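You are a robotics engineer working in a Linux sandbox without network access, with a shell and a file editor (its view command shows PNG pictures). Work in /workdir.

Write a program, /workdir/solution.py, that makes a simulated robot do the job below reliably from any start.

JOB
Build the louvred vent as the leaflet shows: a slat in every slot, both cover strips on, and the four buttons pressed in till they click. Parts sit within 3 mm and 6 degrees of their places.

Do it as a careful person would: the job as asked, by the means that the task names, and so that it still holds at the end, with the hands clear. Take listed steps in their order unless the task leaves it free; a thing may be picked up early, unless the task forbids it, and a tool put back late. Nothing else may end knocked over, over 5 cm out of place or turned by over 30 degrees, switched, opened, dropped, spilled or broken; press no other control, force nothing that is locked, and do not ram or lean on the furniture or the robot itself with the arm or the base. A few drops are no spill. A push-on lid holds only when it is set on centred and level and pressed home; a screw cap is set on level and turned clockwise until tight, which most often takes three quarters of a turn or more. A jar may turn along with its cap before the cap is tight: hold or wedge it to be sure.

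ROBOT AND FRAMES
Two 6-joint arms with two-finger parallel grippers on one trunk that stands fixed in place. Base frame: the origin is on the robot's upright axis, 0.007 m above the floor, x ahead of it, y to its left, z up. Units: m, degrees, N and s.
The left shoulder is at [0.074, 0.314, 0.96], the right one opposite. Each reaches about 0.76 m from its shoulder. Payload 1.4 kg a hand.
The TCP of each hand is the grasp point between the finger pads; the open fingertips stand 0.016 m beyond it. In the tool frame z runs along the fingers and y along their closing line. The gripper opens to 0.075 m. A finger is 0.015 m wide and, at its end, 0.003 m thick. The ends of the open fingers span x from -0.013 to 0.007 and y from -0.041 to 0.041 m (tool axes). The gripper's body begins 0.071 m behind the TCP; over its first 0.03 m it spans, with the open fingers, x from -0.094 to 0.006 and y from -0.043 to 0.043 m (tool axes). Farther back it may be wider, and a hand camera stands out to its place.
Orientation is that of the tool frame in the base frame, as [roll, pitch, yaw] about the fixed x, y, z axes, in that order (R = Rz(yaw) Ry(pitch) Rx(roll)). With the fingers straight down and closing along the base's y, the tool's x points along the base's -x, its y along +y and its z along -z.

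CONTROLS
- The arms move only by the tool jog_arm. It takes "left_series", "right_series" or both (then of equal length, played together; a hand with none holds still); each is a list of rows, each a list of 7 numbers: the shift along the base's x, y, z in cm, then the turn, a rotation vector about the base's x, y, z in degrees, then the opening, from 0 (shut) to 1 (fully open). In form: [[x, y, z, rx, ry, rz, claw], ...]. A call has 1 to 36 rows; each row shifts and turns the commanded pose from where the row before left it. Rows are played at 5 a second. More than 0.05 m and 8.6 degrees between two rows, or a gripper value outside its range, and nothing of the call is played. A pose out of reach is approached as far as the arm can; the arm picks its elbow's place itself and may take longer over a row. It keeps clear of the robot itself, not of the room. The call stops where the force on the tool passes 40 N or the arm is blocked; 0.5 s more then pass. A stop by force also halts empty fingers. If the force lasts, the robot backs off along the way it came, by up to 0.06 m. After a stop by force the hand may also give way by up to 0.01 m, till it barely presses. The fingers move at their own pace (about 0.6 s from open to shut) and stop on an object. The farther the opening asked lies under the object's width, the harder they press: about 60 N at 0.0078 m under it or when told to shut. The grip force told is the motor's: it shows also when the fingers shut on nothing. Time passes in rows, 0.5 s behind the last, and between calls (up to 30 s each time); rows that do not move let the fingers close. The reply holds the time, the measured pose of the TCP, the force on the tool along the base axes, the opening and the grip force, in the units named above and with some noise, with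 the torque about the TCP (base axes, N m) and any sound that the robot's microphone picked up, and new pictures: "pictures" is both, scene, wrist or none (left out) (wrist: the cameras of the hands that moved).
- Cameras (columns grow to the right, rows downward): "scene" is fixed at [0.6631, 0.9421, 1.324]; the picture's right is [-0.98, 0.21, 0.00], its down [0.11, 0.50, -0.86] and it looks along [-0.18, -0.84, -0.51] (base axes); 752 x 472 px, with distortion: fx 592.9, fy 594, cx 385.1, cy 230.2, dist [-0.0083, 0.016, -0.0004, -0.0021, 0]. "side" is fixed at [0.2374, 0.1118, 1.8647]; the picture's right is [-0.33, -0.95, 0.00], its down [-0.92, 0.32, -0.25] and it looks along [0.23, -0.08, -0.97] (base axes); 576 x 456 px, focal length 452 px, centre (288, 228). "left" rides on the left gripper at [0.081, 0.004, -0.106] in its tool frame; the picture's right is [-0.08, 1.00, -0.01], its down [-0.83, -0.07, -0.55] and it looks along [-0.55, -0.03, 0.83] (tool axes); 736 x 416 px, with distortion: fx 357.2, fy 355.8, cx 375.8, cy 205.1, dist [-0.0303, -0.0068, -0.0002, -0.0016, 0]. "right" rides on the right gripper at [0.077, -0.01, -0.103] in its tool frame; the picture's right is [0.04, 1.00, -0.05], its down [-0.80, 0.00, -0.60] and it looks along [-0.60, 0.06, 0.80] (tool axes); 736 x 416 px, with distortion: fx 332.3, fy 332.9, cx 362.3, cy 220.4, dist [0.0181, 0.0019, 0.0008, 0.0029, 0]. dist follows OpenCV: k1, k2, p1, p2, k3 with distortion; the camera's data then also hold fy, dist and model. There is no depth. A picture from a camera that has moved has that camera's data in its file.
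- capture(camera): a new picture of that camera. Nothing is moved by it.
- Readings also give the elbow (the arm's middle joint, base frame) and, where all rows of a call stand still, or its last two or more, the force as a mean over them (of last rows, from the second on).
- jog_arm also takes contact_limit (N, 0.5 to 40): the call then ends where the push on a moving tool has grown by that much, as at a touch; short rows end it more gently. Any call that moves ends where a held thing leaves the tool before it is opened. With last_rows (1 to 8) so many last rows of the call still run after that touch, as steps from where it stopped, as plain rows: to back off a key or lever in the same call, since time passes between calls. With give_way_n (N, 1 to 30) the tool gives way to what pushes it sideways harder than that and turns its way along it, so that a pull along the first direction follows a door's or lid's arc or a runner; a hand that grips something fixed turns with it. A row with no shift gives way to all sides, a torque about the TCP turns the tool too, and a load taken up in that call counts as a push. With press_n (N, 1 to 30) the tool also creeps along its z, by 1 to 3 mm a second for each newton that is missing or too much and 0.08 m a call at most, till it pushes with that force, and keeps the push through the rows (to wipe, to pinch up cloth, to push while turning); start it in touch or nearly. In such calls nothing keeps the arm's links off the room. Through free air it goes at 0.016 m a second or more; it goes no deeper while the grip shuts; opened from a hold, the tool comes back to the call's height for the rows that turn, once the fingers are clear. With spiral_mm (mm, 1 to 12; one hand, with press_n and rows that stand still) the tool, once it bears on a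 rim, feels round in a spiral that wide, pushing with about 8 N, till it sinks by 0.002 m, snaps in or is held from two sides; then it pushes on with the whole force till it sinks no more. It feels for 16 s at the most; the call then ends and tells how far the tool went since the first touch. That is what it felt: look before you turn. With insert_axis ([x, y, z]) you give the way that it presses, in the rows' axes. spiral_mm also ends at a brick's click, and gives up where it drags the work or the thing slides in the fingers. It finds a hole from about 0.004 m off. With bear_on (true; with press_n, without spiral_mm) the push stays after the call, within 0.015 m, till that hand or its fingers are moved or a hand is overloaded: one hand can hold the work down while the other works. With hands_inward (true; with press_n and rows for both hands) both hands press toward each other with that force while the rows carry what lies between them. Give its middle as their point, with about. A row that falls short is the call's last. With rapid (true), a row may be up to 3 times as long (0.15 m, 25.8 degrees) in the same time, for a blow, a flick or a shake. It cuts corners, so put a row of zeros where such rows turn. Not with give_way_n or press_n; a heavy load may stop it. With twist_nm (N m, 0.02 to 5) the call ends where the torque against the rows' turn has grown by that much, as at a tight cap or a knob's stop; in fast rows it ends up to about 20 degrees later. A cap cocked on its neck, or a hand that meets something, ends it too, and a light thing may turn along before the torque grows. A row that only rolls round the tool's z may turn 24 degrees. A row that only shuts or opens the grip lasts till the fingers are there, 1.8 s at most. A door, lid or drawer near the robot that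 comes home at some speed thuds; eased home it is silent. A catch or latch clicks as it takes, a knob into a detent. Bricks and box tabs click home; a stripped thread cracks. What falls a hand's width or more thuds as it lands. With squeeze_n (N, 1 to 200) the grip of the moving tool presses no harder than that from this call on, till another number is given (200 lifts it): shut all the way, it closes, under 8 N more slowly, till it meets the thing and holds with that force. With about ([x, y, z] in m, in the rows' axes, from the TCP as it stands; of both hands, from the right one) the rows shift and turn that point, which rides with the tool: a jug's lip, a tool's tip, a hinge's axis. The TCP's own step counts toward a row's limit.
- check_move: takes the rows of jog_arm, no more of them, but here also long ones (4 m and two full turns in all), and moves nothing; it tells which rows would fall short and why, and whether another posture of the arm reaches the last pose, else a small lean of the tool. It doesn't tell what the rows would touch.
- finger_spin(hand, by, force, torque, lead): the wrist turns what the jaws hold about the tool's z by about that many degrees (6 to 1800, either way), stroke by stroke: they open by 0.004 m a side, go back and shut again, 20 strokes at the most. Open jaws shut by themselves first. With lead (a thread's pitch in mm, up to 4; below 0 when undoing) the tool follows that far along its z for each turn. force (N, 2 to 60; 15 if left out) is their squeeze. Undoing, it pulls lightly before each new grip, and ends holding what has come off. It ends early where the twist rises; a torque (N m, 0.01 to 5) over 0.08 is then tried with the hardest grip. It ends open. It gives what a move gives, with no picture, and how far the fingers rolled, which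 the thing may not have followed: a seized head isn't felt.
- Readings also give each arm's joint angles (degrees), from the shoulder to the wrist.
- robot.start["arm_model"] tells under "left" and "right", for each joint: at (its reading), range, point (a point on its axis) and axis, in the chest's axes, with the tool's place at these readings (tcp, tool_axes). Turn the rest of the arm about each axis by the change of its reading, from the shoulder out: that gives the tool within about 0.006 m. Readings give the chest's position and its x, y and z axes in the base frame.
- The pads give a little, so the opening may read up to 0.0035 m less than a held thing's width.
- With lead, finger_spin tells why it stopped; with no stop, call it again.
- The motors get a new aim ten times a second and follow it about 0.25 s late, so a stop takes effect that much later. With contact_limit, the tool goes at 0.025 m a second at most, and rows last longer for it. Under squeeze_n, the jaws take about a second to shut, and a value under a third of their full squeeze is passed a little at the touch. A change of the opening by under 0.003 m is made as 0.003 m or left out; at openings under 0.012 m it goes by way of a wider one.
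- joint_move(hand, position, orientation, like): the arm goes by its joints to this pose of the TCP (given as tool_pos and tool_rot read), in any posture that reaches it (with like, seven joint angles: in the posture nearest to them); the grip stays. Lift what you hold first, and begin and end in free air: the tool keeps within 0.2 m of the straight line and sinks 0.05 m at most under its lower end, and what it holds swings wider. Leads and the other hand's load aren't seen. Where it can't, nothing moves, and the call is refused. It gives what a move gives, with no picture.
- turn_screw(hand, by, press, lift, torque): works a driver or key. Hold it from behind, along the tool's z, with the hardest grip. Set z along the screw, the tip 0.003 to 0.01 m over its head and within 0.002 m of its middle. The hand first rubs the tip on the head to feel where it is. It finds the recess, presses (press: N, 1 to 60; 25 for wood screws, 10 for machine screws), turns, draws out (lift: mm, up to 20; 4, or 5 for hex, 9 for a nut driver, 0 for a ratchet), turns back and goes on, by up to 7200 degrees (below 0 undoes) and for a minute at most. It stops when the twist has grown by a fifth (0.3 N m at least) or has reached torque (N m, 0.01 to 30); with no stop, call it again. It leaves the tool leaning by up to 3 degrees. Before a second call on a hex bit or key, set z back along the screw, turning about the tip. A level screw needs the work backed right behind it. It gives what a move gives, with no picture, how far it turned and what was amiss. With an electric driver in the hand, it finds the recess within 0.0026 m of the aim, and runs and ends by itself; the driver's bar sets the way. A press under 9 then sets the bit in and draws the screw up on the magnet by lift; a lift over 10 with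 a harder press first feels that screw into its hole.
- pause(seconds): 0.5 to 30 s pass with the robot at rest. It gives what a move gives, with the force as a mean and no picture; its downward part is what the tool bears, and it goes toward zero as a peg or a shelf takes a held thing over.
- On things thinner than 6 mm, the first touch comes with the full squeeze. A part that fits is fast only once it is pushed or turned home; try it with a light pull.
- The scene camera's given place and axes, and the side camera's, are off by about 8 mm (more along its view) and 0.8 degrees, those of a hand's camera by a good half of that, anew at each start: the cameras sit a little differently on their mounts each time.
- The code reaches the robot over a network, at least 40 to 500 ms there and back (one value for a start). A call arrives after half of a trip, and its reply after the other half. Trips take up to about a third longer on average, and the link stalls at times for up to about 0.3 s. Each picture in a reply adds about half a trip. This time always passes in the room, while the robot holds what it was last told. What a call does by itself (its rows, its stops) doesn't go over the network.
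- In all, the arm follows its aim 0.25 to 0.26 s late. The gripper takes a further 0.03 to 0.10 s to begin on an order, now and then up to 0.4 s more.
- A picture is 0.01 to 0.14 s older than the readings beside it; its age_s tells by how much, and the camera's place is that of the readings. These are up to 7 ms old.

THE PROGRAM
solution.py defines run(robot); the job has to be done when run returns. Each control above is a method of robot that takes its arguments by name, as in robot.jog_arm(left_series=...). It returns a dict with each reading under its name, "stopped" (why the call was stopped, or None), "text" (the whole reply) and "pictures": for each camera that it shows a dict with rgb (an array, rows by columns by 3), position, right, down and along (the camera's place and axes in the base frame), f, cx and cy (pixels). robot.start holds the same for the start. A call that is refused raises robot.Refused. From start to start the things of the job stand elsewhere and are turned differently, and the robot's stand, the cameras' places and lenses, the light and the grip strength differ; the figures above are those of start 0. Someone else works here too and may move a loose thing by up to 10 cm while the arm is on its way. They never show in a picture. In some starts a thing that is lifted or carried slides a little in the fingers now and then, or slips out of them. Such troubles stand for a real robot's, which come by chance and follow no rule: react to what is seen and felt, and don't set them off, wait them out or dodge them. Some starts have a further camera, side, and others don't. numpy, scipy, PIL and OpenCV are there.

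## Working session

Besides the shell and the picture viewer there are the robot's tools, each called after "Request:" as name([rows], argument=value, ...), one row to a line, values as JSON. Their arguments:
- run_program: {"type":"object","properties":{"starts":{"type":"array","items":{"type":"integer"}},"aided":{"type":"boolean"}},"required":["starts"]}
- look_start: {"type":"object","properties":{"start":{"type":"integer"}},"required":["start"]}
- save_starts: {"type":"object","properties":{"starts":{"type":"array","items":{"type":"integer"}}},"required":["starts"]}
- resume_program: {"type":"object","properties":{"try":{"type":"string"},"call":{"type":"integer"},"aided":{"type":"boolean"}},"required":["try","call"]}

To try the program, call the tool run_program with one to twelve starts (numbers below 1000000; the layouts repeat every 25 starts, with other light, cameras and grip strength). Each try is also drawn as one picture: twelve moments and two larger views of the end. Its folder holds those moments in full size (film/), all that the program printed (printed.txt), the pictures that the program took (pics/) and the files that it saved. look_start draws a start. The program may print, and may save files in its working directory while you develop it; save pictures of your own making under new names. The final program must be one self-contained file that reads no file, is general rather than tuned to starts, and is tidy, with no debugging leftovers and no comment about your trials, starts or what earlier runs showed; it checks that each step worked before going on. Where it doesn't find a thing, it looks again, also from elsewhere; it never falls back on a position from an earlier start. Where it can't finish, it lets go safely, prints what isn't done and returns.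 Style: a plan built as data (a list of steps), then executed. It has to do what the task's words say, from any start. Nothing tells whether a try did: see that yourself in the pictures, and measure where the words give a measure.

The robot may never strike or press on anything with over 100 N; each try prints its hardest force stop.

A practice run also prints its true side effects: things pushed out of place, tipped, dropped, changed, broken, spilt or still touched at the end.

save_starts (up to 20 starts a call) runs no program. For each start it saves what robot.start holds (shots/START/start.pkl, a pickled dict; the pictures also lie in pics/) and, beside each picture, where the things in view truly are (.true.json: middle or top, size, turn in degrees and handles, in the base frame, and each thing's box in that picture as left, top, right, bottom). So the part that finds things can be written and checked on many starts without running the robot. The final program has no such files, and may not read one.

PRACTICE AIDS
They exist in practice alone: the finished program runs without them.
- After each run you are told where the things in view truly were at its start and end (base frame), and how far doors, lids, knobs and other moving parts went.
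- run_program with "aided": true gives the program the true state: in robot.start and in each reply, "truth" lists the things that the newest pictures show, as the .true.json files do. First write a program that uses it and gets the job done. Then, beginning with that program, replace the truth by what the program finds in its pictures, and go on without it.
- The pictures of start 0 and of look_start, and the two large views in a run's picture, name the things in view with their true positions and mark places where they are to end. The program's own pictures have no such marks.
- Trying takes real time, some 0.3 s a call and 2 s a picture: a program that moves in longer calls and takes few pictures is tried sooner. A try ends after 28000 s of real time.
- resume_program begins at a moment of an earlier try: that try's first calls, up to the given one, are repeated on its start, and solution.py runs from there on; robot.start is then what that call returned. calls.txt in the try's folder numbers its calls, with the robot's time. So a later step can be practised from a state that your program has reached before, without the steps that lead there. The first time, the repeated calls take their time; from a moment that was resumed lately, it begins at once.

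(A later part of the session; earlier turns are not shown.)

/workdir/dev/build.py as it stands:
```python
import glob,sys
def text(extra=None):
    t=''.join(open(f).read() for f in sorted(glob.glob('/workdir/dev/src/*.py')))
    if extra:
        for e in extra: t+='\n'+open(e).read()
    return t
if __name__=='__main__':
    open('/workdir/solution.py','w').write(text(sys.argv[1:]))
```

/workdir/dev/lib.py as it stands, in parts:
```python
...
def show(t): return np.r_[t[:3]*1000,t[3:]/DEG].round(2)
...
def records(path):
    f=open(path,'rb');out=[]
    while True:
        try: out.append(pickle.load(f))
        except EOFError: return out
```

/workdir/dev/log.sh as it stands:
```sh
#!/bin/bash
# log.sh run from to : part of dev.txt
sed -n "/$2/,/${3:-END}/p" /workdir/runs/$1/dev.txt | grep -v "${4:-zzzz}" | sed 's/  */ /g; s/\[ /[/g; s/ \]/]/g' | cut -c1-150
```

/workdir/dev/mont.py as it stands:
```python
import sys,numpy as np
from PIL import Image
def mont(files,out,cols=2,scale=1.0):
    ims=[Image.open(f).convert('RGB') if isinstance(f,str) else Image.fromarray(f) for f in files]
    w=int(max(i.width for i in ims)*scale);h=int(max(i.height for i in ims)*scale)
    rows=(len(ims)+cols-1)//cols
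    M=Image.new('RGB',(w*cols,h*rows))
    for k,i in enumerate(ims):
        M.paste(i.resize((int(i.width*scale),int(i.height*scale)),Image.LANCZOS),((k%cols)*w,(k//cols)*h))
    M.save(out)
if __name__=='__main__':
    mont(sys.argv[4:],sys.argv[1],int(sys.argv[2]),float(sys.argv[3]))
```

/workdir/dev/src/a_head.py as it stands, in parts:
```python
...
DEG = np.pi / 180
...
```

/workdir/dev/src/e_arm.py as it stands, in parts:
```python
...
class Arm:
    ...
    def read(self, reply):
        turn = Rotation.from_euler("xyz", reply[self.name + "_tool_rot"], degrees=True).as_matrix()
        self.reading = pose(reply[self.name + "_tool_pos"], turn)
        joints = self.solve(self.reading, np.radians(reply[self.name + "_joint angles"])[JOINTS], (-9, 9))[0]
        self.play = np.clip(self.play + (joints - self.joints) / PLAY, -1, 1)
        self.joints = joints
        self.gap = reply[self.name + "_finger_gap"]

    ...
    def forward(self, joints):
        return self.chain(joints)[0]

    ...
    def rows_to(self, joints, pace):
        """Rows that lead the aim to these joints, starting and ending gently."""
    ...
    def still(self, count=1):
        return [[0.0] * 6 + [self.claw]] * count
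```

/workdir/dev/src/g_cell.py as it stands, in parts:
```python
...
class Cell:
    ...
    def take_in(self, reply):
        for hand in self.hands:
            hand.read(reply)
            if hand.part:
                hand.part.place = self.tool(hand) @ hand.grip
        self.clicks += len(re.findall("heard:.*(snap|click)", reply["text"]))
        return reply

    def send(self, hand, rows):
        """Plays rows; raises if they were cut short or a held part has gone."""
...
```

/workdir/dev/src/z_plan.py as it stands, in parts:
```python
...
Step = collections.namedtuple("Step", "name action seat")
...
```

View /workdir/runs/015_start0/film.png

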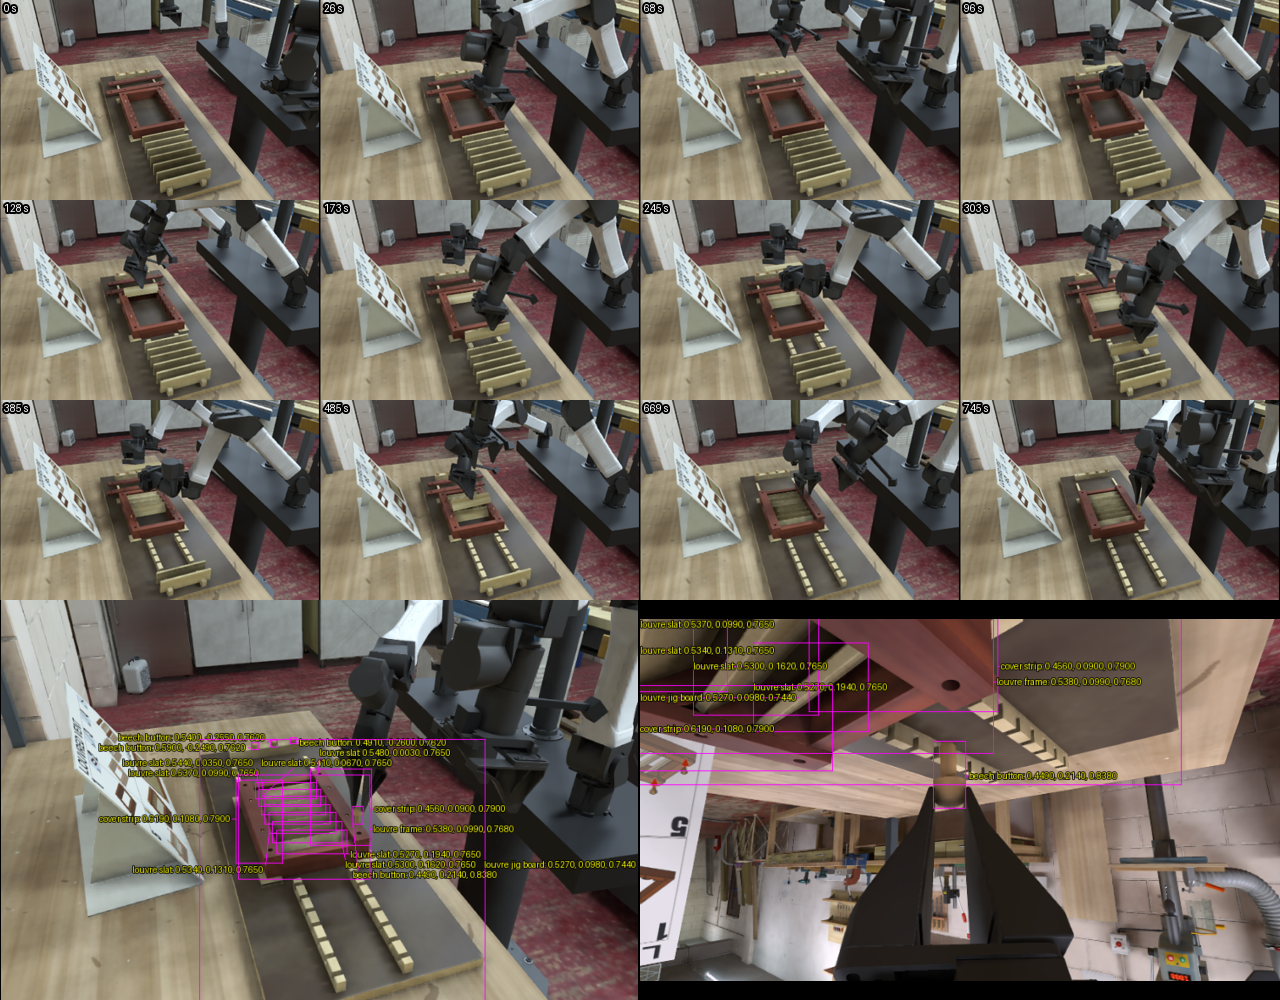

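```bash
cd /workdir && dev/log.sh 015_start1 "STEP 9 " END "look"; echo; dev/log.sh 015_start3 "STEP 2 " "STEP 3 " look; dev/log.sh 015_start3 "STEP 9 " END look; echo;  dev/log.sh 015_start4 "STEP 9 " END look
```

```text
[228 526s] STEP 9 cover strip 1 ck 10
[230 532s] strip [(114, 0.84)] moved [-0.01 0.52 -0.24 0. -0.02 0.04] sd [0.83 0.19 0.42]
[231 536s] lead r take err [-0.9 0.6 -0.1 0.2 0.2 0.2] gap 42.9
[232 537s] grip right True 29.3
[238 555s] strip [(226, 0.52), (139, 0.73)] moved [-4.13 0.2 -1.02 -0.27 -0.21 0.47] sd [0.24 0.29 0.26]
[238 555s] TRUTH strip [79. 6. 55.] yaw -83.0 tilt 27 off 12
[239 559s] lead r lay_strip err [-3.2 1.8 -3.4 0.2 1.2 0.4] gap 29.0
[240 560s] lead r settle err [-2.8 0.9 -2.5 0.1 1. 0.3] gap 29.0
[241 562s] lead r settle err [-3.4 -1. -4.1 -0.2 0.5 -0.] gap 29.0
[242 563s] lead r settle err [-2.4 -0.6 -1.9 -0.1 0.6 -0.] gap 29.0
[243 564s] lead r settle err [1.5 -0. 0.1 0.1 -0.3 -0.1] gap 29.0
[244 565s] lead r settle err [-1.1 -1.2 0.8 -0.2 0.4 -0.1] gap 29.0
[245 566s] lead r settle err [0.3 -0.5 -0.9 -0. 0. -0.] gap 29.0
[246 568s] lead r lay_strip err [0. -0.6 2.8 -0.1 -0.2 0.1] gap 29.0
[247 573s] lead r lay_strip err [-1.9 -1. 1.6 -0.3 0.8 0.1] gap 29.0
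[252 578s] strip [(319, 0.77), (115, 0.49)] moved [-0.78 -0.12 1.57 0.13 0.15 0.17] sd [0.25 0.24 0.3]
[252 578s] TROUBLE Setback('the strip is not home')
[252 578s] STEP 9 cover strip 1 ck 11
[256 590s] lead l press_on err [-0.5 -0.6 -1.6 0. 0.2 -0.] gap 0.0
[257 592s] lead l settle err [0. -0.8 0.3 -0.2 -0.3 -0.1] gap 0.0
[258 594s] lead l push_down err [-1.8 0.4 -0.7 0.2 0.3 -0.2] gap 0.0
[259 596s] lead l push_down err [-2.1 0.8 -1.7 0.3 0.4 -0.1] gap 0.0
[260 598s] lead l push_down err [0.6 -1. 1.3 -0.2 -0.3 -0.1] gap 0.0
[265 607s] lead l press_on err [0.1 0.9 0. 0. -0. 0.1] gap 0.0
[266 608s] lead l settle err [0.4 0.8 0.6 -0. -0.1 0.1] gap 0.0
[267 610s] lead l push_down err [-0.4 1.2 -0.6 0.1 0.1 -0.] gap 0.0
[268 612s] lead l push_down err [-0.8 1.4 -1.6 0.2 0.2 -0.] gap 0.0
[269 614s] lead l push_down err [1. 0.6 0.8 0. -0.2 -0.1] gap 0.0
[272 618s] strip [(369, 0.79)] moved [0.54 -0.3 -0.17 -0.14 -0.57 0.07] sd [0.32 0.25 0.31]
[272 618s] STEP 10 cover strip 2 ck 12
[274 623s] strip [(161, 0.82)] moved [-0.23 -0.21 0.08 0.04 -0.01 -0.] sd [0.58 0.14 0.54]
[275 626s] lead r take err [-0.9 -1.4 -0.5 0. -0. 0.1] gap 42.9
[276 627s] lead r settle err [-0.3 -0.9 -0.1 0. -0.1 0.1] gap 42.9
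[277 628s] grip right True 29.0
[278 630s] jog_arm ['stopped in row 7 (right hand): the held thing left the tool; the commanded pose is now the measured one']
[279 631s] TROUBLE Setback('a strip slipped out of the right hand')
[279 631s] STEP 10 cover strip 2 ck 13
[283 640s] TRUTH strip [-14. -289. 13.] yaw -178.0 tilt 0 off 307
[289 654s] strip [(159, 0.82)] moved [0.15 0.39 -0.3 -0.08 0. 0.06] sd [0.61 0.14 0.53]
[290 657s] lead r take err [-0.7 0.8 -1.6 -0.1 0. 0.] gap 42.9
[291 659s] lead r settle err [0.3 0.1 0.2 -0.1 -0. 0.] gap 42.9
[292 660s] grip right True 29.0
[297 674s] strip [(216, 0.62), (128, 0.62)] moved [-0.22 4.52 -2.38 -0.55 -0.02 0.01] sd [0.19 0.24 0.23]
[298 676s] lead r lay_strip err [-2.7 1.2 -3.5 -0.4 0.6 0.3] gap 29.0
[299 678s] lead r settle err [-1.1 -0.6 -2.8 -0.2 0.2 -0.1] gap 29.0
[300 679s] lead r settle err [0.2 0.2 1. -0. 0.1 -0.] gap 29.0
[301 682s] lead r lay_strip err [1.1 0.7 6.6 0.2 -0.5 -0.1] gap 29.0
[302 685s] lead r lay_strip err [1. 0.8 6.8 0.2 -0.3 -0.1] gap 29.0
[303 689s] lead r lay_strip err [-0.2 1.7 0.6 0.6 -0.1 -0.] gap 29.0
[308 694s] strip [(244, 0.68), (154, 0.47)] moved [-1.02 0.11 2.58 -0.43 -0.15 -0.13] sd [0.2 0.25 0.34]
[308 694s] TROUBLE Setback('the strip is not home')
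[308 694s] STEP 10 cover strip 2 ck 14
[312 707s] lead l press_on err [-1.2 0.7 -2.3 0.1 0.3 -0.2] gap 0.0
[313 708s] lead l settle err [0. -0.4 0.3 -0. 0. -0.] gap 0.0
[314 710s] lead l push_down err [-0.8 1.1 -0.6 0.2 0.1 -0.1] gap 0.0
[315 712s] lead l push_down err [-1. 1.1 -1.3 0.2 0.1 -0.] gap 0.0
[316 713s] lead l push_down err [0.5 -0.5 0.2 -0.2 -0.2 0.] gap 0.0
[321 722s] lead l press_on err [0.3 0.2 -1.1 0.1 -0.1 -0.1] gap 0.0
[322 723s] lead l push_down err [-0.4 0.7 -0.6 0.1 -0.1 -0.] gap 0.0
[323 725s] lead l push_down err [-0.3 0.6 -0.9 0.2 0.1 -0.2] gap 0.0
[324 726s] lead l push_down err [-0.2 0.5 0.3 0.1 -0.1 -0.] gap 0.0
[327 730s] strip [(327, 0.66)] moved [0.74 -0.17 -0.75 -0.39 -2.05 0.12] sd [0.25 0.35 0.49]
[327 730s] TROUBLE Setback('the strip is not home')
[327 730s] STEP 10 cover strip 2 ck 15
[330 735s] lead l press_on err [0.2 1. -2.1 0.2 0.1 0.] gap 0.0
[331 737s] lead l settle err [0.8 -0.6 2.3 0. -0.1 -0.1] gap 0.0
[332 738s] lead l settle err [0.1 0.1 -1.4 0. -0.1 -0.] gap 0.0
[333 740s] lead l push_down err [-0.4 0.6 -0.6 0.1 0. -0.1] gap 0.0
[334 741s] lead l push_down err [-0.3 0.5 -0.9 0.2 0.1 -0.] gap 0.0
[335 742s] lead l push_down err [-0.1 0.2 0.2 0. 0. -0.1] gap 0.0
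[340 751s] lead l press_on err [-0.6 0.7 -1.9 0. -0.2 -0.] gap 0.0
[341 752s] lead l settle err [-0.2 0.5 -0.8 0. -0.1 -0.1] gap 0.0
[342 754s] lead l push_down err [-0.1 0.4 -0.7 0.2 0.1 -0.] gap 0.0
[343 755s] lead l push_down err [-0.4 0.6 -1. 0.1 0.1 -0.1] gap 0.0
[344 757s] lead l push_down err [1. -0.4 1. -0.1 -0.1 -0.] gap 0.0
[347 760s] strip [(326, 0.68)] moved [0.76 -0.22 -0.79 -0.4 -2.15 0.11] sd [0.25 0.35 0.49]
[347 760s] TROUBLE Setback('the strip is not home')
[347 760s] LEFT ['cover strip 2', 'button 1', 'button 2', 'button 3', 'button 4', 'clear the hands']
[347 760s] END cpu 79.028978049

[34 68s] STEP 2 slat 1 ck 3
[36 75s] slat [(98, 0.45)] moved [0.33 -2.66 0.89 -0.01 -0.18 -0.27] sd [1.39 0.2 1.12]
[37 75s] slat [(118, 0.7)] moved [-1.56 -1.96 1.39 8.9 0.64 0.32] sd [3.79 0.24 2.02]
[38 81s] lead l take err [-0.2 -1.2 0.3 -0.1 -0.2 -0.] gap 23.7
[39 82s] grip left True 6.5
[43 102s] lead r hand_over err [0.3 -2.9 0.5 0.1 -0.2 0.] gap 60.1
[45 102s] slat [(106, 0.5), (85, 0.67)] moved [2.36 1.79 -5.7 0.85 -1. 0.14] sd [1.27 1.05 0.26]
[45 102s] TRUTH slat [-38. -32. 183.] yaw 35.0 tilt 89 off 8
[46 107s] lead r hand_over err [0.7 0.6 -1.9 0. -0.6 0.3] gap 29.9
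[47 108s] lead r settle err [0.1 0.1 -3. -0. 0.5 -0.] gap 29.9
[48 109s] lead r settle err [-0.3 0. 0.8 -0.1 -0.1 0.] gap 29.9
[49 111s] grip right True 6.0
[55 125s] slat [(87, 0.73), (57, 0.74)] moved [-5.04 0.01 2.41 0.26 -13.39 -0.1] sd [0.42 0.33 0.31]
[55 125s] TROUBLE Setback('the slat has slid in the fingers')
[55 125s] STEP 2 slat 1 ck 4
[58 139s] lead l hand_over err [2.2 5.6 -0.6 0.1 0.8 0.5] gap 59.8
[60 139s] slat [(88, 0.78), (57, 0.8)] moved [-0.26 -0.04 1.88 1.13 1.79 -0.03] sd [1.39 1.17 0.26]
[61 142s] lead l hand_over err [-0.2 0.7 -0.6 0.2 -0.1 -0.2] gap 29.9
[62 143s] grip left True 5.7
[68 162s] lead r hand_over err [-2.2 0.8 0.8 0.1 -0. 0.2] gap 60.1
[70 162s] slat [(61, 0.65), (83, 0.69)] moved [-0.53 -0.22 1.58 0.99 1.34 0.61] sd [1.53 0.99 0.25]
[71 166s] lead r hand_over err [-0.7 -0.4 0.1 0.1 0.1 0.3] gap 29.9
[72 168s] grip right True 6.0
[78 182s] slat [(104, 0.81), (65, 0.71)] moved [-0.1 -0.18 0.7 0.35 0.14 -0.24] sd [0.29 0.34 0.31]
[79 185s] lead r insert_slat err [-2.4 -0.4 -3. -0. 0.7 -0.] gap 6.0
[80 187s] lead r settle err [0.5 -0.5 -0.9 -0.1 -0.2 0.] gap 6.0
[81 194s] lead r insert_slat err [-0.6 -2. 2.7 0.4 0.1 -0.2] gap 6.0
[86 199s] slat [(37, 0.52), (89, 0.62)] moved [-0.01 0.04 -1.2 -0.32 -0.98 0.01] sd [0.49 0.27 0.35]
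[86 199s] TROUBLE Setback('the slat is not home')
[86 199s] STEP 2 slat 1 ck 5
[90 211s] lead r press_on err [-0.7 0.2 -0. 0.4 -0. 0.1] gap 0.0
[91 213s] lead r push_down err [-0.9 -0.2 2. 0.2 -0.2 0.] gap 0.0
[92 214s] lead r push_down err [-1.4 -0.6 1.1 -0.1 0.5 -0.1] gap 0.0
[93 216s] lead r push_down err [0.6 0.2 2.8 0.2 -0.2 -0.] gap 0.0
[96 220s] slat [(59, 0.59)] moved [0.01 -0.02 -0.28 -0.5 -0.02 -0.01] sd [0.49 0.62 0.91]
[96 220s] STEP 3 slat 2 ck 6
[272 624s] STEP 9 cover strip 1 ck 12
[274 630s] strip [(119, 0.85)] moved [0.42 -0.03 -0.07 -0.16 -0.02 0.16] sd [0.87 0.16 0.49]
[275 633s] lead r take err [-1.2 1.1 1.1 0.1 0.3 -0.2] gap 42.9
[276 634s] lead r settle err [-1.6 -0.4 -1.2 0. 0.5 -0.4] gap 42.9
[277 636s] lead r settle err [0.5 0.1 -0.2 0. -0.1 0.] gap 42.9
[278 637s] grip right True 28.9
[284 655s] strip [(194, 0.48), (137, 0.7)] moved [-0.89 0.43 -0.2 0.12 0.19 0.19] sd [0.28 0.35 0.24]
[284 655s] TRUTH strip [83. -8. 59.] yaw -86.0 tilt 27 off 9
[285 658s] lead r lay_strip err [0.4 -1.2 0.4 0.1 0.2 -0.1] gap 28.9
[286 659s] lead r settle err [0.2 -1.4 -0.9 -0. 0.1 -0.2] gap 28.9
[287 660s] lead r settle err [-1.1 -0.7 -2.3 -0. 0.1 -0.1] gap 28.9
[288 661s] lead r settle err [-1.3 0.6 -0.4 -0.2 0.5 -0.] gap 28.9
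[289 663s] lead r settle err [1. 1. 3.1 0.1 -0.2 0.1] gap 28.9
[290 664s] lead r settle err [-1. 0.4 -1.3 -0.1 0.2 0.1] gap 28.9
[291 667s] lead r lay_strip err [0. 0.8 4.2 0.1 -0.2 -0.] gap 28.9
[292 671s] lead r lay_strip err [-0.8 0.5 3.7 0.1 0.1 -0.1] gap 28.9
[293 676s] lead r lay_strip err [-1.9 0.6 3.5 -0. 0.6 -0.2] gap 28.9
[294 681s] lead r lay_strip err [-1.8 1.2 2.1 0.1 0.4 -0.1] gap 28.9
[295 683s] TROUBLE Setback('the strip did not go over its pins')
[295 683s] STEP 9 cover strip 1 ck 13
[300 693s] strip [(234, 0.51), (144, 0.7)] moved [1.29 -0.19 -0.14 0.16 0.36 -0.2] sd [0.28 0.36 0.22]
[300 693s] TRUTH strip [82. -4. 64.] yaw -86.0 tilt 28 off 8
[301 697s] lead r lay_strip err [-0.5 -1.4 -1.8 -0. 0.6 -0.2] gap 28.9
[302 698s] lead r settle err [-2. -1.8 -4. -0.1 0.5 -0.] gap 28.9
[303 699s] lead r settle err [-0.7 -1.7 -1.6 -0.3 0.5 -0.2] gap 28.9
[304 701s] lead r settle err [-1.2 -1.4 -2.4 -0.2 0.5 -0.1] gap 28.9
[305 702s] lead r settle err [-1.4 -0.6 -2.3 -0.2 0.5 -0.] gap 28.9
[306 703s] lead r settle err [-1.1 -0.5 -1.9 -0.2 0.4 -0.1] gap 28.9
[307 704s] lead r settle err [-0.3 -0.4 0.3 -0.1 0.2 -0.] gap 28.9
[308 707s] lead r lay_strip err [-1.9 0.3 0.4 -0.1 0.5 -0.1] gap 28.9
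[313 711s] strip [(279, 0.44), (135, 0.18)] moved [1.33 -4.05 4.04 0.3 -7.52 0.33] sd [0.36 0.37 0.36]
[313 711s] TRUTH strip [77. -1. 53.] yaw -86.0 tilt 28 off 8
[315 711s] strip [(269, 0.7), (158, 0.69)] moved [-6.31 -2.58 7.63 0.14 -25.15 0.15] sd [0.26 0.3 0.25]
[315 711s] TROUBLE Setback('the strip is not home')
[315 711s] STEP 9 cover strip 1 ck 14
[318 725s] strip [(109, 0.71)] moved [0.85 0.98 -1.12 0.22 0.14 -0.] sd [0.31 0.84 0.47]
[319 728s] lead l take err [-1.9 -4.7 1.4 -0.1 -0. -0.6] gap 42.9
[320 729s] lead l settle err [2.1 4.4 -0.2 -0.1 -0.2 0.2] gap 42.9
[321 730s] lead l settle err [2.9 7.4 -0.7 -0.1 0.1 1.] gap 42.9
[322 732s] lead l settle err [-2.9 -0.9 -1.2 0.2 0.4 -0.3] gap 42.9
[323 733s] lead l settle err [1. -4.2 2.1 -0.4 -0.6 -0.1] gap 42.9
[324 734s] grip left True 28.9
[329 745s] strip [(104, 0.56), (248, 0.25)] moved [-0.06 -1.05 0.7 -0.33 -0.37 -0.33] sd [0.35 0.39 0.29]
[329 745s] TRUTH strip [63. -12. 65.] yaw -87.0 tilt 12 off 22
[331 745s] strip [(108, 0.5), (229, 0.59)] moved [8.21 6.65 -5.62 -0.76 3.73 -0.87] sd [0.36 0.38 0.29]
[332 755s] lead l lay_strip err [-1.3 0.2 -5.8 0.1 0.2 -0.] gap 28.9
[333 756s] lead l settle err [-4.4 2. -4.7 0.6 1.2 0.] gap 28.9
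[334 758s] lead l settle err [0.3 0. -2.5 -0.1 -0. 0.] gap 28.9
[335 761s] lead l lay_strip err [-2. 2.9 -3.4 0.5 0.7 0.1] gap 28.9
[340 766s] strip [(79, 0.42), (209, 0.47)] moved [1.08 0.16 -2.61 0.87 -0.73 0.53] sd [0.32 0.74 0.44]
[340 766s] TRUTH strip [67. -4. 51.] yaw -86.0 tilt 19 off 18
[340 766s] TROUBLE Setback('the strip is not home')
[340 766s] STEP 9 cover strip 1 ck 15
[344 779s] lead l press_on err [1.1 0.8 2.7 -0.4 -0.5 0.1] gap 0.0
[345 780s] lead l settle err [0.4 1.5 2.4 -0.1 -0.2 0.2] gap 0.0
[346 782s] lead l settle err [0.4 1.2 2.4 0. -0.2 -0.] gap 0.0
[347 783s] lead l settle err [1.1 0.4 3.4 -0.2 -0.4 0.2] gap 0.0
[348 784s] lead l settle err [0.4 -0.2 2.5 0. -0.3 -0.] gap 0.0
[349 786s] lead l push_down err [0.1 -1.2 3.6 -0.2 -0.3 -0.] gap 0.0
[350 789s] lead l push_down err [-1.5 -1.4 1.6 0.2 0.2 -0.4] gap 0.0
[351 791s] lead l push_down err [-0.8 -3.6 4.7 -0.4 -0.5 -0.3] gap 0.0
[355 797s] TRUTH strip [66. -5. 51.] yaw -86.0 tilt 18 off 19
[356 800s] lead l press_on err [0.9 1.8 2.2 -0.2 -0.4 0.1] gap 0.0
[357 801s] lead l settle err [0.9 3.8 1.8 0.1 -0. 0.3] gap 0.0
[358 802s] lead l settle err [-0. -0. 1.9 0.1 -0.2 -0.] gap 0.0
[359 804s] lead l push_down err [-0.9 -0.8 2.7 0.2 0.1 -0.1] gap 0.0
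[360 806s] lead l push_down err [-1.2 -0.9 1.4 0. -0.1 0.] gap 0.0
[361 808s] lead l push_down err [-2. -3.1 3.7 0. -0.2 -0.7] gap 0.0
[364 811s] strip [(310, 0.64)] moved [-0.29 2.78 5.83 -0.27 -17.2 1.12] sd [0.63 0.44 0.54]
[364 811s] TROUBLE Setback('the strip is not home')
[364 811s] LEFT ['cover strip 1', 'cover strip 2', 'button 1', 'button 2', 'button 3', 'button 4', 'clear the hands']
[364 811s] END cpu 92.902131615

[218 476s] STEP 9 cover strip 1 ck 10
[220 483s] strip [(102, 0.84)] moved [-0.13 -0.02 -0.09 0.12 0.05 0.04] sd [0.85 0.25 0.44]
[221 486s] lead r take err [-1.1 0.1 0. 0.2 -0.2 -0.2] gap 43.2
[222 487s] grip right True 28.8
[228 505s] strip [(268, 0.63), (130, 0.72)] moved [1.31 0.09 -3.25 -0.1 0.47 -0.36] sd [0.27 0.25 0.2]
[229 507s] lead r lay_strip err [-2.3 -2. -4.7 -0.2 0.6 -0.3] gap 28.8
[230 508s] lead r settle err [-2.3 -2. -3.5 -0.2 0.6 -0.3] gap 28.8
[231 509s] lead r settle err [-2.2 -1.7 -5.5 -0.2 0.7 -0.4] gap 28.8
[232 510s] lead r settle err [-1.4 -1.1 -0.2 -0.2 0.5 0.1] gap 28.8
[233 511s] lead r settle err [-2. -1.7 -3.9 -0.2 0.5 -0.2] gap 28.8
[234 512s] lead r settle err [-2.1 -1.5 -6.6 -0.2 0.4 0.] gap 28.8
[235 513s] lead r settle err [-3.9 -1.1 -6. -0.2 1.1 -0.2] gap 28.8
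[236 514s] lead r settle err [-1.8 -0.6 -3. -0.2 0.6 0.2] gap 28.8
[237 517s] lead r lay_strip err [-0.8 -0.7 0.4 -0.1 0. -0.] gap 28.8
[242 521s] strip [(273, 0.48), (105, 0.6)] moved [-3.86 -0.52 8.07 -0.05 -5.07 0.33] sd [0.28 0.37 0.29]
[242 521s] TROUBLE Setback('the strip is not home')
[242 521s] STEP 9 cover strip 1 ck 11
[242 521s] TROUBLE Setback('no hand can bring the strip to its place')
[242 521s] STEP 9 cover strip 1 ck 12
[242 521s] TROUBLE Setback('no hand can bring the strip to its place')
[242 521s] STEP 9 cover strip 1 ck 13
[242 521s] TROUBLE Setback('no hand can bring the strip to its place')
[242 521s] LEFT ['cover strip 1', 'cover strip 2', 'button 1', 'button 2', 'button 3', 'button 4', 'clear the hands']
[242 521s] END cpu 60.709240058
```

```bash
cd /workdir && cat > dev/plot.py <<'E'
import numpy as np,cv2
def scatter(sets,xl,yl,title='',w=420,h=300,lines=False):
    im=np.full((h,w,3),255,'u1');cols=[(220,0,0),(0,130,0),(0,0,230),(200,120,0),(150,0,180),(0,160,170),(90,90,90),(0,0,0)]
    f=lambda x,y:(int((x-xl[0])/(xl[1]-xl[0])*w),int(h-(y-yl[0])/(yl[1]-yl[0])*h))
    def ticks(l):
        s=10**np.floor(np.log10((l[1]-l[0])/2.));s=s/2 if (l[1]-l[0])/s<5 else s*2 if (l[1]-l[0])/s>12 else s
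        return np.arange(np.ceil(l[0]/s),np.floor(l[1]/s)+1)*s
    for t in ticks(xl): cv2.line(im,f(t,yl[0]),f(t,yl[1]),(150,)*3 if abs(t)<1e-9 else (228,)*3);cv2.putText(im,'%g'%round(t,4),(f(t,0)[0]+2,h-3),0,.33,(0,0,0))
    for t in ticks(yl): cv2.line(im,f(xl[0],t),f(xl[1],t),(150,)*3 if abs(t)<1e-9 else (228,)*3);cv2.putText(im,'%g'%round(t,4),(2,f(0,t)[1]-2),0,.33,(0,0,0))
    for i,(x,y) in enumerate(sets):
        P=[f(np.clip(a,*xl),np.clip(b,*yl)) for a,b in zip(x,y)]
        for p in P: cv2.circle(im,p,2 if not lines else 1,cols[i%8],-1)
        if lines and P: cv2.polylines(im,[np.array(P)],False,cols[i%8])
    cv2.putText(im,title,(40,14),0,.45,(0,0,0));cv2.rectangle(im,(0,0),(w-1,h-1),(0,0,0));return im
def sheet(ims,cols,path):
    ims=list(ims)+[np.zeros_like(ims[0])]*(-len(ims)%cols)
    cv2.imwrite(path,np.vstack([np.hstack(ims[i:i+cols]) for i in range(0,len(ims),cols)])[...,::-1])
E
cat > /tmp/a1.py <<'E'
exec(open('/workdir/dev/lib.py').read())
from plot import *
ims=[]
D=[[r for r in records(f'/workdir/runs/015_start{s}/leads.pkl') if r['h']=='right' and r['by'] in('settle','take','hand_over','press_on')] for s in (0,1,3,4)]
for j in range(6):
    ims.append(scatter([(np.degrees([r['q'][j]-r['q0'][j] for r in d]),np.degrees([r['q'][j]-r['aim'][j] for r in d])) for d in D],(-1.5,1.5),(-1.2,1.2),'j%d: q-aim vs moved'%j))
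sheet(ims,3,'/tmp/p.png')
E
python3 /tmp/a1.py
```

```text
(no output)
```

View /tmp/p.png

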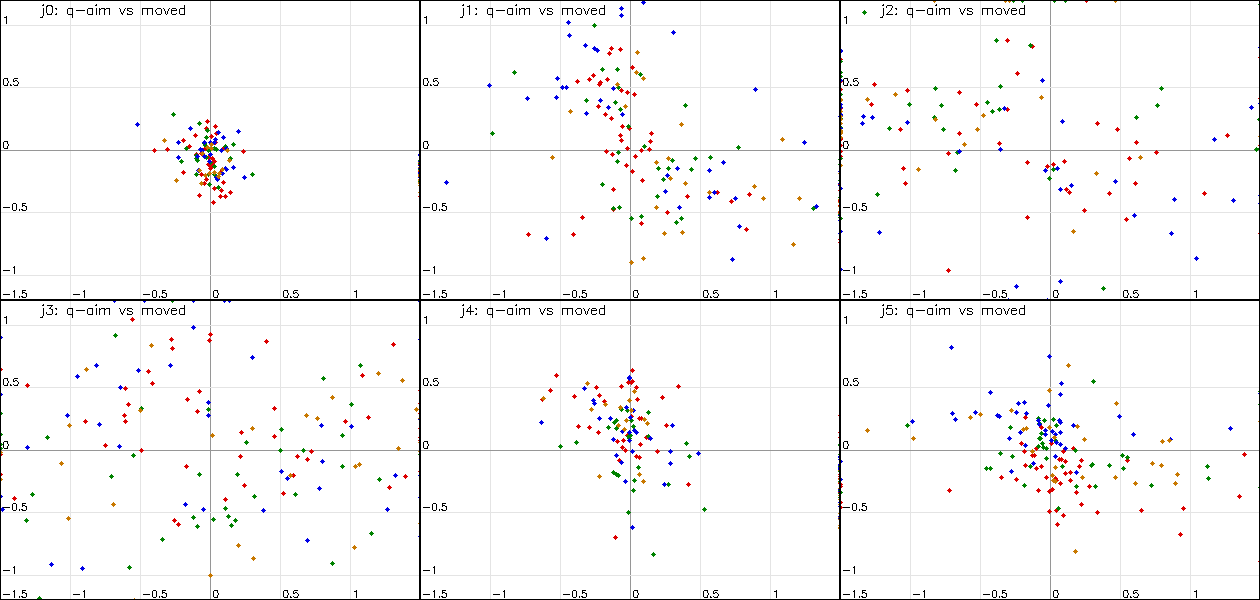

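```bash
cd /workdir && cat > /tmp/a2.py <<'E'
exec(open('/workdir/dev/lib.py').read())
for s,t0,t1 in ((4,505,517),(0,622,632),(0,668,676),(0,720,726),(3,727,734)):
    print(s)
    for r in records(f'/workdir/runs/015_start{s}/leads.pkl'):
        if t0<r['t']<t1:
            g=r['goal'];print(r['by'][:6],'aim-g',np.degrees(r['aim']-g).round(2),'q-g',np.degrees(r['q']-g).round(2),'q-aim',np.degrees(r['q']-r['aim']).round(2))
    print(np.degrees(g).round())
E
python3 /tmp/a2.py
```

```text
4
lay_st aim-g [ 0.13 -0.43  0.32 -0.4  -0.28 -0.21] q-g [-0.07 -0.39  1.61 -0.72  0.13  0.21] q-aim [-0.21  0.04  1.3  -0.32  0.4   0.41]
settle aim-g [ 0.11  0.53 -0.78  0.46 -0.27 -0.27] q-g [-0.07 -0.38  1.32 -0.41  0.12  0.2 ] q-aim [-0.19 -0.9   2.1  -0.87  0.4   0.47]
settle aim-g [ 0.13  0.64 -0.8   0.6  -0.32 -0.36] q-g [-0.05 -0.02  1.03 -0.4   0.15  0.32] q-aim [-0.18 -0.66  1.83 -1.01  0.47  0.67]
settle aim-g [ 0.15  0.32 -0.8   0.74 -0.38 -0.45] q-g [-0.05  0.25 -0.7   1.07 -0.02 -0.16] q-aim [-0.2  -0.07  0.1   0.32  0.36  0.29]
settle aim-g [ 0.2  -0.23  0.03 -0.23 -0.17 -0.03] q-g [-0.07 -0.29  1.25 -0.47  0.07  0.05] q-aim [-0.27 -0.06  1.22 -0.24  0.24  0.08]
settle aim-g [ 0.14  0.67 -0.8   0.54 -0.33 -0.27] q-g [-0.05 -0.2   1.72 -1.01  0.01 -0.11] q-aim [-0.19 -0.86  2.52 -1.55  0.34  0.16]
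settle aim-g [ 0.17  0.7  -0.78  0.8  -0.24 -0.04] q-g [ 0.01  0.03  0.91  0.02 -0.01  0.33] q-aim [-0.15 -0.67  1.69 -0.78  0.24  0.38]
settle aim-g [ 0.16  0.2  -0.8   0.44 -0.21 -0.46] q-g [-0.    0.4  -0.4   0.71 -0.05 -0.2 ] q-aim [-0.17  0.2   0.4   0.27  0.16  0.26]
[ 18.  71.  35.  47.  58. -69.]
0
lay_st aim-g [ 0.09 -0.36  0.42 -0.36 -0.15 -0.2 ] q-g [-0.03  0.06  0.24  0.01  0.58  0.12] q-aim [-0.12  0.43 -0.19  0.37  0.72  0.31]
settle aim-g [ 0.08 -0.34 -0.24 -0.14 -0.35 -0.19] q-g [-0.02  0.11 -0.88  0.34  0.51  0.04] q-aim [-0.1   0.45 -0.64  0.49  0.85  0.23]
settle aim-g [ 0.08 -0.48  0.65 -0.46 -0.53 -0.1 ] q-g [-0.01  0.15  0.29 -0.1   0.23 -0.  ] q-aim [-0.09  0.63 -0.36  0.36  0.76  0.1 ]
settle aim-g [ 0.04 -0.55 -0.04 -0.01 -0.6  -0.04] q-g [ 0.01  0.13 -1.13  0.92  0.21 -0.  ] q-aim [-0.04  0.68 -1.08  0.93  0.81  0.03]
settle aim-g [ 0.06 -0.59  0.8  -0.77 -0.68 -0.04] q-g [ 0.01  0.14 -1.04  0.78  0.22 -0.02] q-aim [-0.05  0.73 -1.84  1.55  0.89  0.01]
settle aim-g [ 0.07 -0.65  0.8  -0.8  -0.71  0.01] q-g [ 0.01  0.14 -1.04  0.78  0.22 -0.02] q-aim [-0.05  0.79 -1.84  1.58  0.93 -0.03]
settle aim-g [ 0.08 -0.71  0.8  -0.78 -0.7   0.  ] q-g [ 0.01  0.18  0.16 -0.1   0.16  0.12] q-aim [-0.07  0.89 -0.64  0.68  0.86  0.11]
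[  3.  61.  54.  50.  52. -71.]
0
lay_st aim-g [ 0.15  0.38  0.33 -0.38 -0.07 -0.21] q-g [-0.22  0.24  0.34 -0.34 -0.08 -0.11] q-aim [-0.37 -0.14  0.01  0.04 -0.01  0.09]
settle aim-g [ 0.22 -0.47 -0.44  0.45  0.04  0.2 ] q-g [-0.15  0.07 -0.72  0.68  0.02  0.02] q-aim [-0.37  0.54 -0.27  0.23 -0.01 -0.18]
settle aim-g [ 0.26 -0.35  0.46 -0.5  -0.02  0.03] q-g [-0.06  0.1   0.58 -0.27 -0.   -0.2 ] q-aim [-0.32  0.44  0.12  0.23  0.02 -0.24]
settle aim-g [ 0.29 -0.43 -0.38  0.26  0.04  0.32] q-g [-0.08  0.05  0.45 -0.13 -0.04 -0.16] q-aim [-0.37  0.47  0.83 -0.4  -0.08 -0.48]
settle aim-g [ 0.24 -0.32 -0.51  0.22  0.05  0.36] q-g [-0.07 -0.07  0.72 -0.38 -0.   -0.11] q-aim [-0.31  0.25  1.23 -0.6  -0.06 -0.47]
settle aim-g [ 0.25  0.04 -0.81  0.48 -0.01  0.37] q-g [-0.01  0.05 -0.33  0.28  0.03 -0.11] q-aim [-0.26  0.01  0.47 -0.2   0.04 -0.49]
[ 41.  60.  50.  54.  73. -53.]
0
enter_ aim-g [ 0.18 -0.4   0.34 -0.29 -0.26  0.27] q-g [-0.11  0.3  -0.07 -0.14 -0.02 -0.08] q-aim [-0.29  0.7  -0.41  0.15  0.24 -0.35]
settle aim-g [ 0.18 -0.55  0.12  0.33 -0.07  0.21] q-g [-0.05  0.01 -0.85  1.18  0.03 -0.04] q-aim [-0.23  0.56 -0.97  0.84  0.1  -0.24]
settle aim-g [ 0.18 -0.17  0.67 -0.66 -0.09  0.16] q-g [-0.06  0.    0.32 -0.14  0.03 -0.06] q-aim [-0.24  0.17 -0.35  0.52  0.12 -0.22]
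settle aim-g [ 0.21 -0.15 -0.16 -0.04 -0.07  0.21] q-g [-0.06 -0.16 -0.11  0.1   0.01 -0.02] q-aim [-0.27 -0.01  0.06  0.14  0.08 -0.23]
[54. 60. 53. 22. 89.  1.]
3
take aim-g [ 0.49  0.42 -0.3  -0.3  -0.21 -0.22] q-g [ 0.43 -0.08 -0.13  0.17 -0.19 -0.11] q-aim [-0.06 -0.5   0.17  0.47  0.02  0.1 ]
settle aim-g [-0.3   0.28  0.29 -0.33  0.27  0.2 ] q-g [-0.5   0.    0.13 -0.2  -0.18 -0.25] q-aim [-0.2  -0.27 -0.15  0.13 -0.45 -0.45]
settle aim-g [-0.46  0.03 -0.24  0.29  0.33  0.47] q-g [-0.76 -0.05  0.27 -0.27  0.01  0.25] q-aim [-0.3  -0.07  0.52 -0.56 -0.32 -0.22]
settle aim-g [ 0.44  0.21 -0.39  0.63  0.1  -0.29] q-g [ 0.17 -0.07  0.15  0.49 -0.07 -0.14] q-aim [-0.28 -0.28  0.55 -0.14 -0.17  0.14]
settle aim-g [ 0.44  0.28 -0.41 -0.6   0.26  0.38] q-g [ 0.34 -0.01 -0.04 -0.79  0.02  0.33] q-aim [-0.1  -0.3   0.37 -0.19 -0.24 -0.05]
[ 17.  51.  75.  10.  63. -70.]
```

```bash
cd /workdir
cat > dev/x_fine.py <<'E'
def fine(cell):
    h=cell.right;rng=np.random.default_rng(1);L=[]
    def rec(tag,r): L.append(dict(tag=tag,aim=h.aim.copy(),q=h.joints.copy(),F=np.r_[r['right_ft_force'],r['right_torque']],raw=r['right_joint angles'],t=r['time_s'],post=post,text=r['text']))
    def jog(tag,rows): rec(tag,cell.take_in(cell.robot.jog_arm(pictures='none',right_series=rows)))
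    def jm(tag,aim):
        tool=h.forward(aim)
        r=cell.take_in(cell.robot.joint_move(hand=h.name,position=tool[:3,3].tolist(),like=np.degrees(np.insert(aim,2,0)).tolist(),orientation=Rotation.from_matrix(tool[:3,:3]).as_euler("xyz",degrees=True).tolist()))
        h.aim=aim;rec(tag,r)
    for post,g in enumerate(np.radians([[18,58,35,47,58,-69],[41,48,55,54,73,-53],[25,30,90,30,80,0]])):
        cell.send(h,h.rows_to(g,.8)+h.still());jm('jm0',g)
        for i in range(6): jog('still',h.still(4))
        for i in range(10): jog('tiny',h.rows_to(g+rng.normal(0,.003*DEG,6),.15)+h.still(4))
        for i in range(30): jog('rand',h.rows_to(g+rng.uniform(-1,1,6)*DEG,.15)+h.still(4))
        for i in range(15): jm('jm',g+rng.uniform(-1,1,6)*DEG);jog('jmstill',h.still(4))
    pickle.dump(L,open('fine.pkl','wb'))
PLAN=[Step('fine',fine,None)]
E
echo "dict(extra='x_fine.py')" > dev/cfg.txt; python3 dev/build.py dev/hook.py
cat > /tmp/a3.py <<'E'
exec(open('/workdir/dev/lib.py').read())
for s in (0,1,3,4):
    d=pickle.load(open(f'/workdir/runs/015_start{s}/cp_end.pkl','rb'))
    for h in d['hands']: print(s,h['name'],np.degrees(h['errors'][:3]).round(2).tolist(),show(h['errors'][3]))
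E
python3 /tmp/a3.py
```

```text
0 left [[0.87, 0.37, 0.19, 0.85, 0.14, -7.23], [0.0, 0.04, -0.01, 0.31, 0.46, 0.0], [-0.12, -0.05, 0.0, -0.03, -0.09, -0.01]] [-0.43 -0.26 -1.15  0.16 -0.19  0.16]
0 right [[-0.43, 2.12, -2.78, 5.29, 0.45, -0.62], [0.0, 0.01, 0.05, 0.23, 1.14, 0.0], [-0.14, -0.03, 0.03, 0.01, -0.09, -0.02]] [-0.64  0.54  0.27 -0.07 -0.51 -0.19]
1 left [[-0.36, 0.76, -0.15, -1.1, 1.5, -0.37], [0.0, 0.02, 0.0, 0.27, 0.57, 0.0], [-0.14, -0.0, 0.02, -0.01, -0.06, -0.03]] [-0.58 -0.17 -0.67 -0.23 -0.15  0.06]
1 right [[0.79, -0.28, 0.38, -3.64, 0.04, 1.29], [0.0, 0.06, 0.04, 0.2, 0.62, -0.0], [-0.11, 0.01, -0.01, 0.0, -0.03, -0.02]] [-1.14  0.14 -0.99  0.04 -0.39 -0.03]
3 left [[-1.93, 3.97, -5.0, 6.54, -0.85, 1.32], [0.0, 0.02, 0.01, 1.0, 0.55, 0.0], [-0.32, -0.04, 0.0, 0.11, -0.0, 0.06]] [ 0.64 -1.03  0.55  0.09  0.38  0.34]
3 right [[1.49, -0.25, 0.05, -2.05, 0.47, 2.92], [0.0, 0.04, 0.03, 0.38, 0.76, 0.0], [-0.13, -0.03, -0.02, 0.01, -0.05, 0.0]] [-0.08 -0.15 -1.45  0.07 -0.16  0.08]
4 left [[-1.73, 1.09, -0.23, 0.91, -1.39, -4.08], [0.0, 0.02, 0.0, 0.37, 0.76, 0.0], [-0.16, -0.02, -0.02, 0.04, -0.03, 0.02]] [-0.24 -0.24 -0.64 -0.1   0.27  0.12]
4 right [[0.98, -0.33, 0.71, -3.1, -0.81, 0.51], [0.0, 0.07, 0.01, 0.38, 0.86, 0.0], [-0.12, -0.01, -0.01, -0.01, -0.02, -0.02]] [-0.14  0.16 -0.92  0.3  -0.15 -0.05]
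```

Request:
run_program(starts=[4], aided=true)

```text
start 4: the program ran to its end; ended at 383 s after 234 calls; force stops 0; side effects: none; picture: runs/016_start4/film.png
truly, at the start (base frame, m): louvre slat middle [0.565, 0.384, 0.775], turned 88.0 degrees; louvre slat middle [0.564, 0.352, 0.775], turned 88.0 degrees; louvre slat middle [0.563, 0.32, 0.775], turned 88.0 degrees; louvre slat middle [0.562, 0.288, 0.775], turned 88.0 degrees; louvre slat middle [0.561, 0.256, 0.775], turned 88.0 degrees; louvre slat middle [0.56, 0.224, 0.775], turned 88.0 degrees; louvre slat middle [0.559, 0.192, 0.775], turned 88.0 degrees; cover strip middle [0.514, -0.187, 0.761], turned -168.0 degrees; cover strip middle [0.545, -0.266, 0.761], turned -177.0 degrees; beech button middle [0.458, -0.339, 0.767], turned -58.0 degrees; beech button middle [0.508, -0.341, 0.767], turned 73.0 degrees; beech button middle [0.558, -0.342, 0.767], turned -1.0 degrees; beech button middle [0.608, -0.344, 0.767], turned -94.0 degrees
truly, at the end (base frame, m): louvre slat middle [0.565, 0.384, 0.775], turned 88.0 degrees; louvre slat middle [0.564, 0.352, 0.775], turned 88.0 degrees; louvre slat middle [0.563, 0.32, 0.775], turned 88.0 degrees; louvre slat middle [0.562, 0.288, 0.775], turned 88.0 degrees; louvre slat middle [0.561, 0.256, 0.775], turned 88.0 degrees; louvre slat middle [0.56, 0.224, 0.775], turned 88.0 degrees; louvre slat middle [0.559, 0.192, 0.775], turned 88.0 degrees; cover strip middle [0.514, -0.187, 0.761], turned -168.0 degrees; cover strip middle [0.545, -0.266, 0.761], turned -177.0 degrees; beech button middle [0.458, -0.339, 0.767], turned -58.0 degrees; beech button middle [0.508, -0.341, 0.767], turned 73.0 degrees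; beech button middle [0.558, -0.342, 0.767], turned -1.0 degrees; beech button middle [0.608, -0.344, 0.767], turned -94.0 degrees; louvre frame middle [0.553, 0.01, 0.773], turned -92.0 degrees; louvre jig board middle [0.543, 0.01, 0.749], turned -92.0 degrees; green t-shirt middle [0.703, 0.005, 0.691], its own corners (two of the hem, then the upper outer ends) [[0.329, -0.232, 0.69], [0.344, 0.265, 0.69], [0.897, 0.362, 0.69], [0.874, -0.362, 0.69]], the middle of its top edge [1.016, -0.004, 0.69], 100% lying open
LEFT []
```

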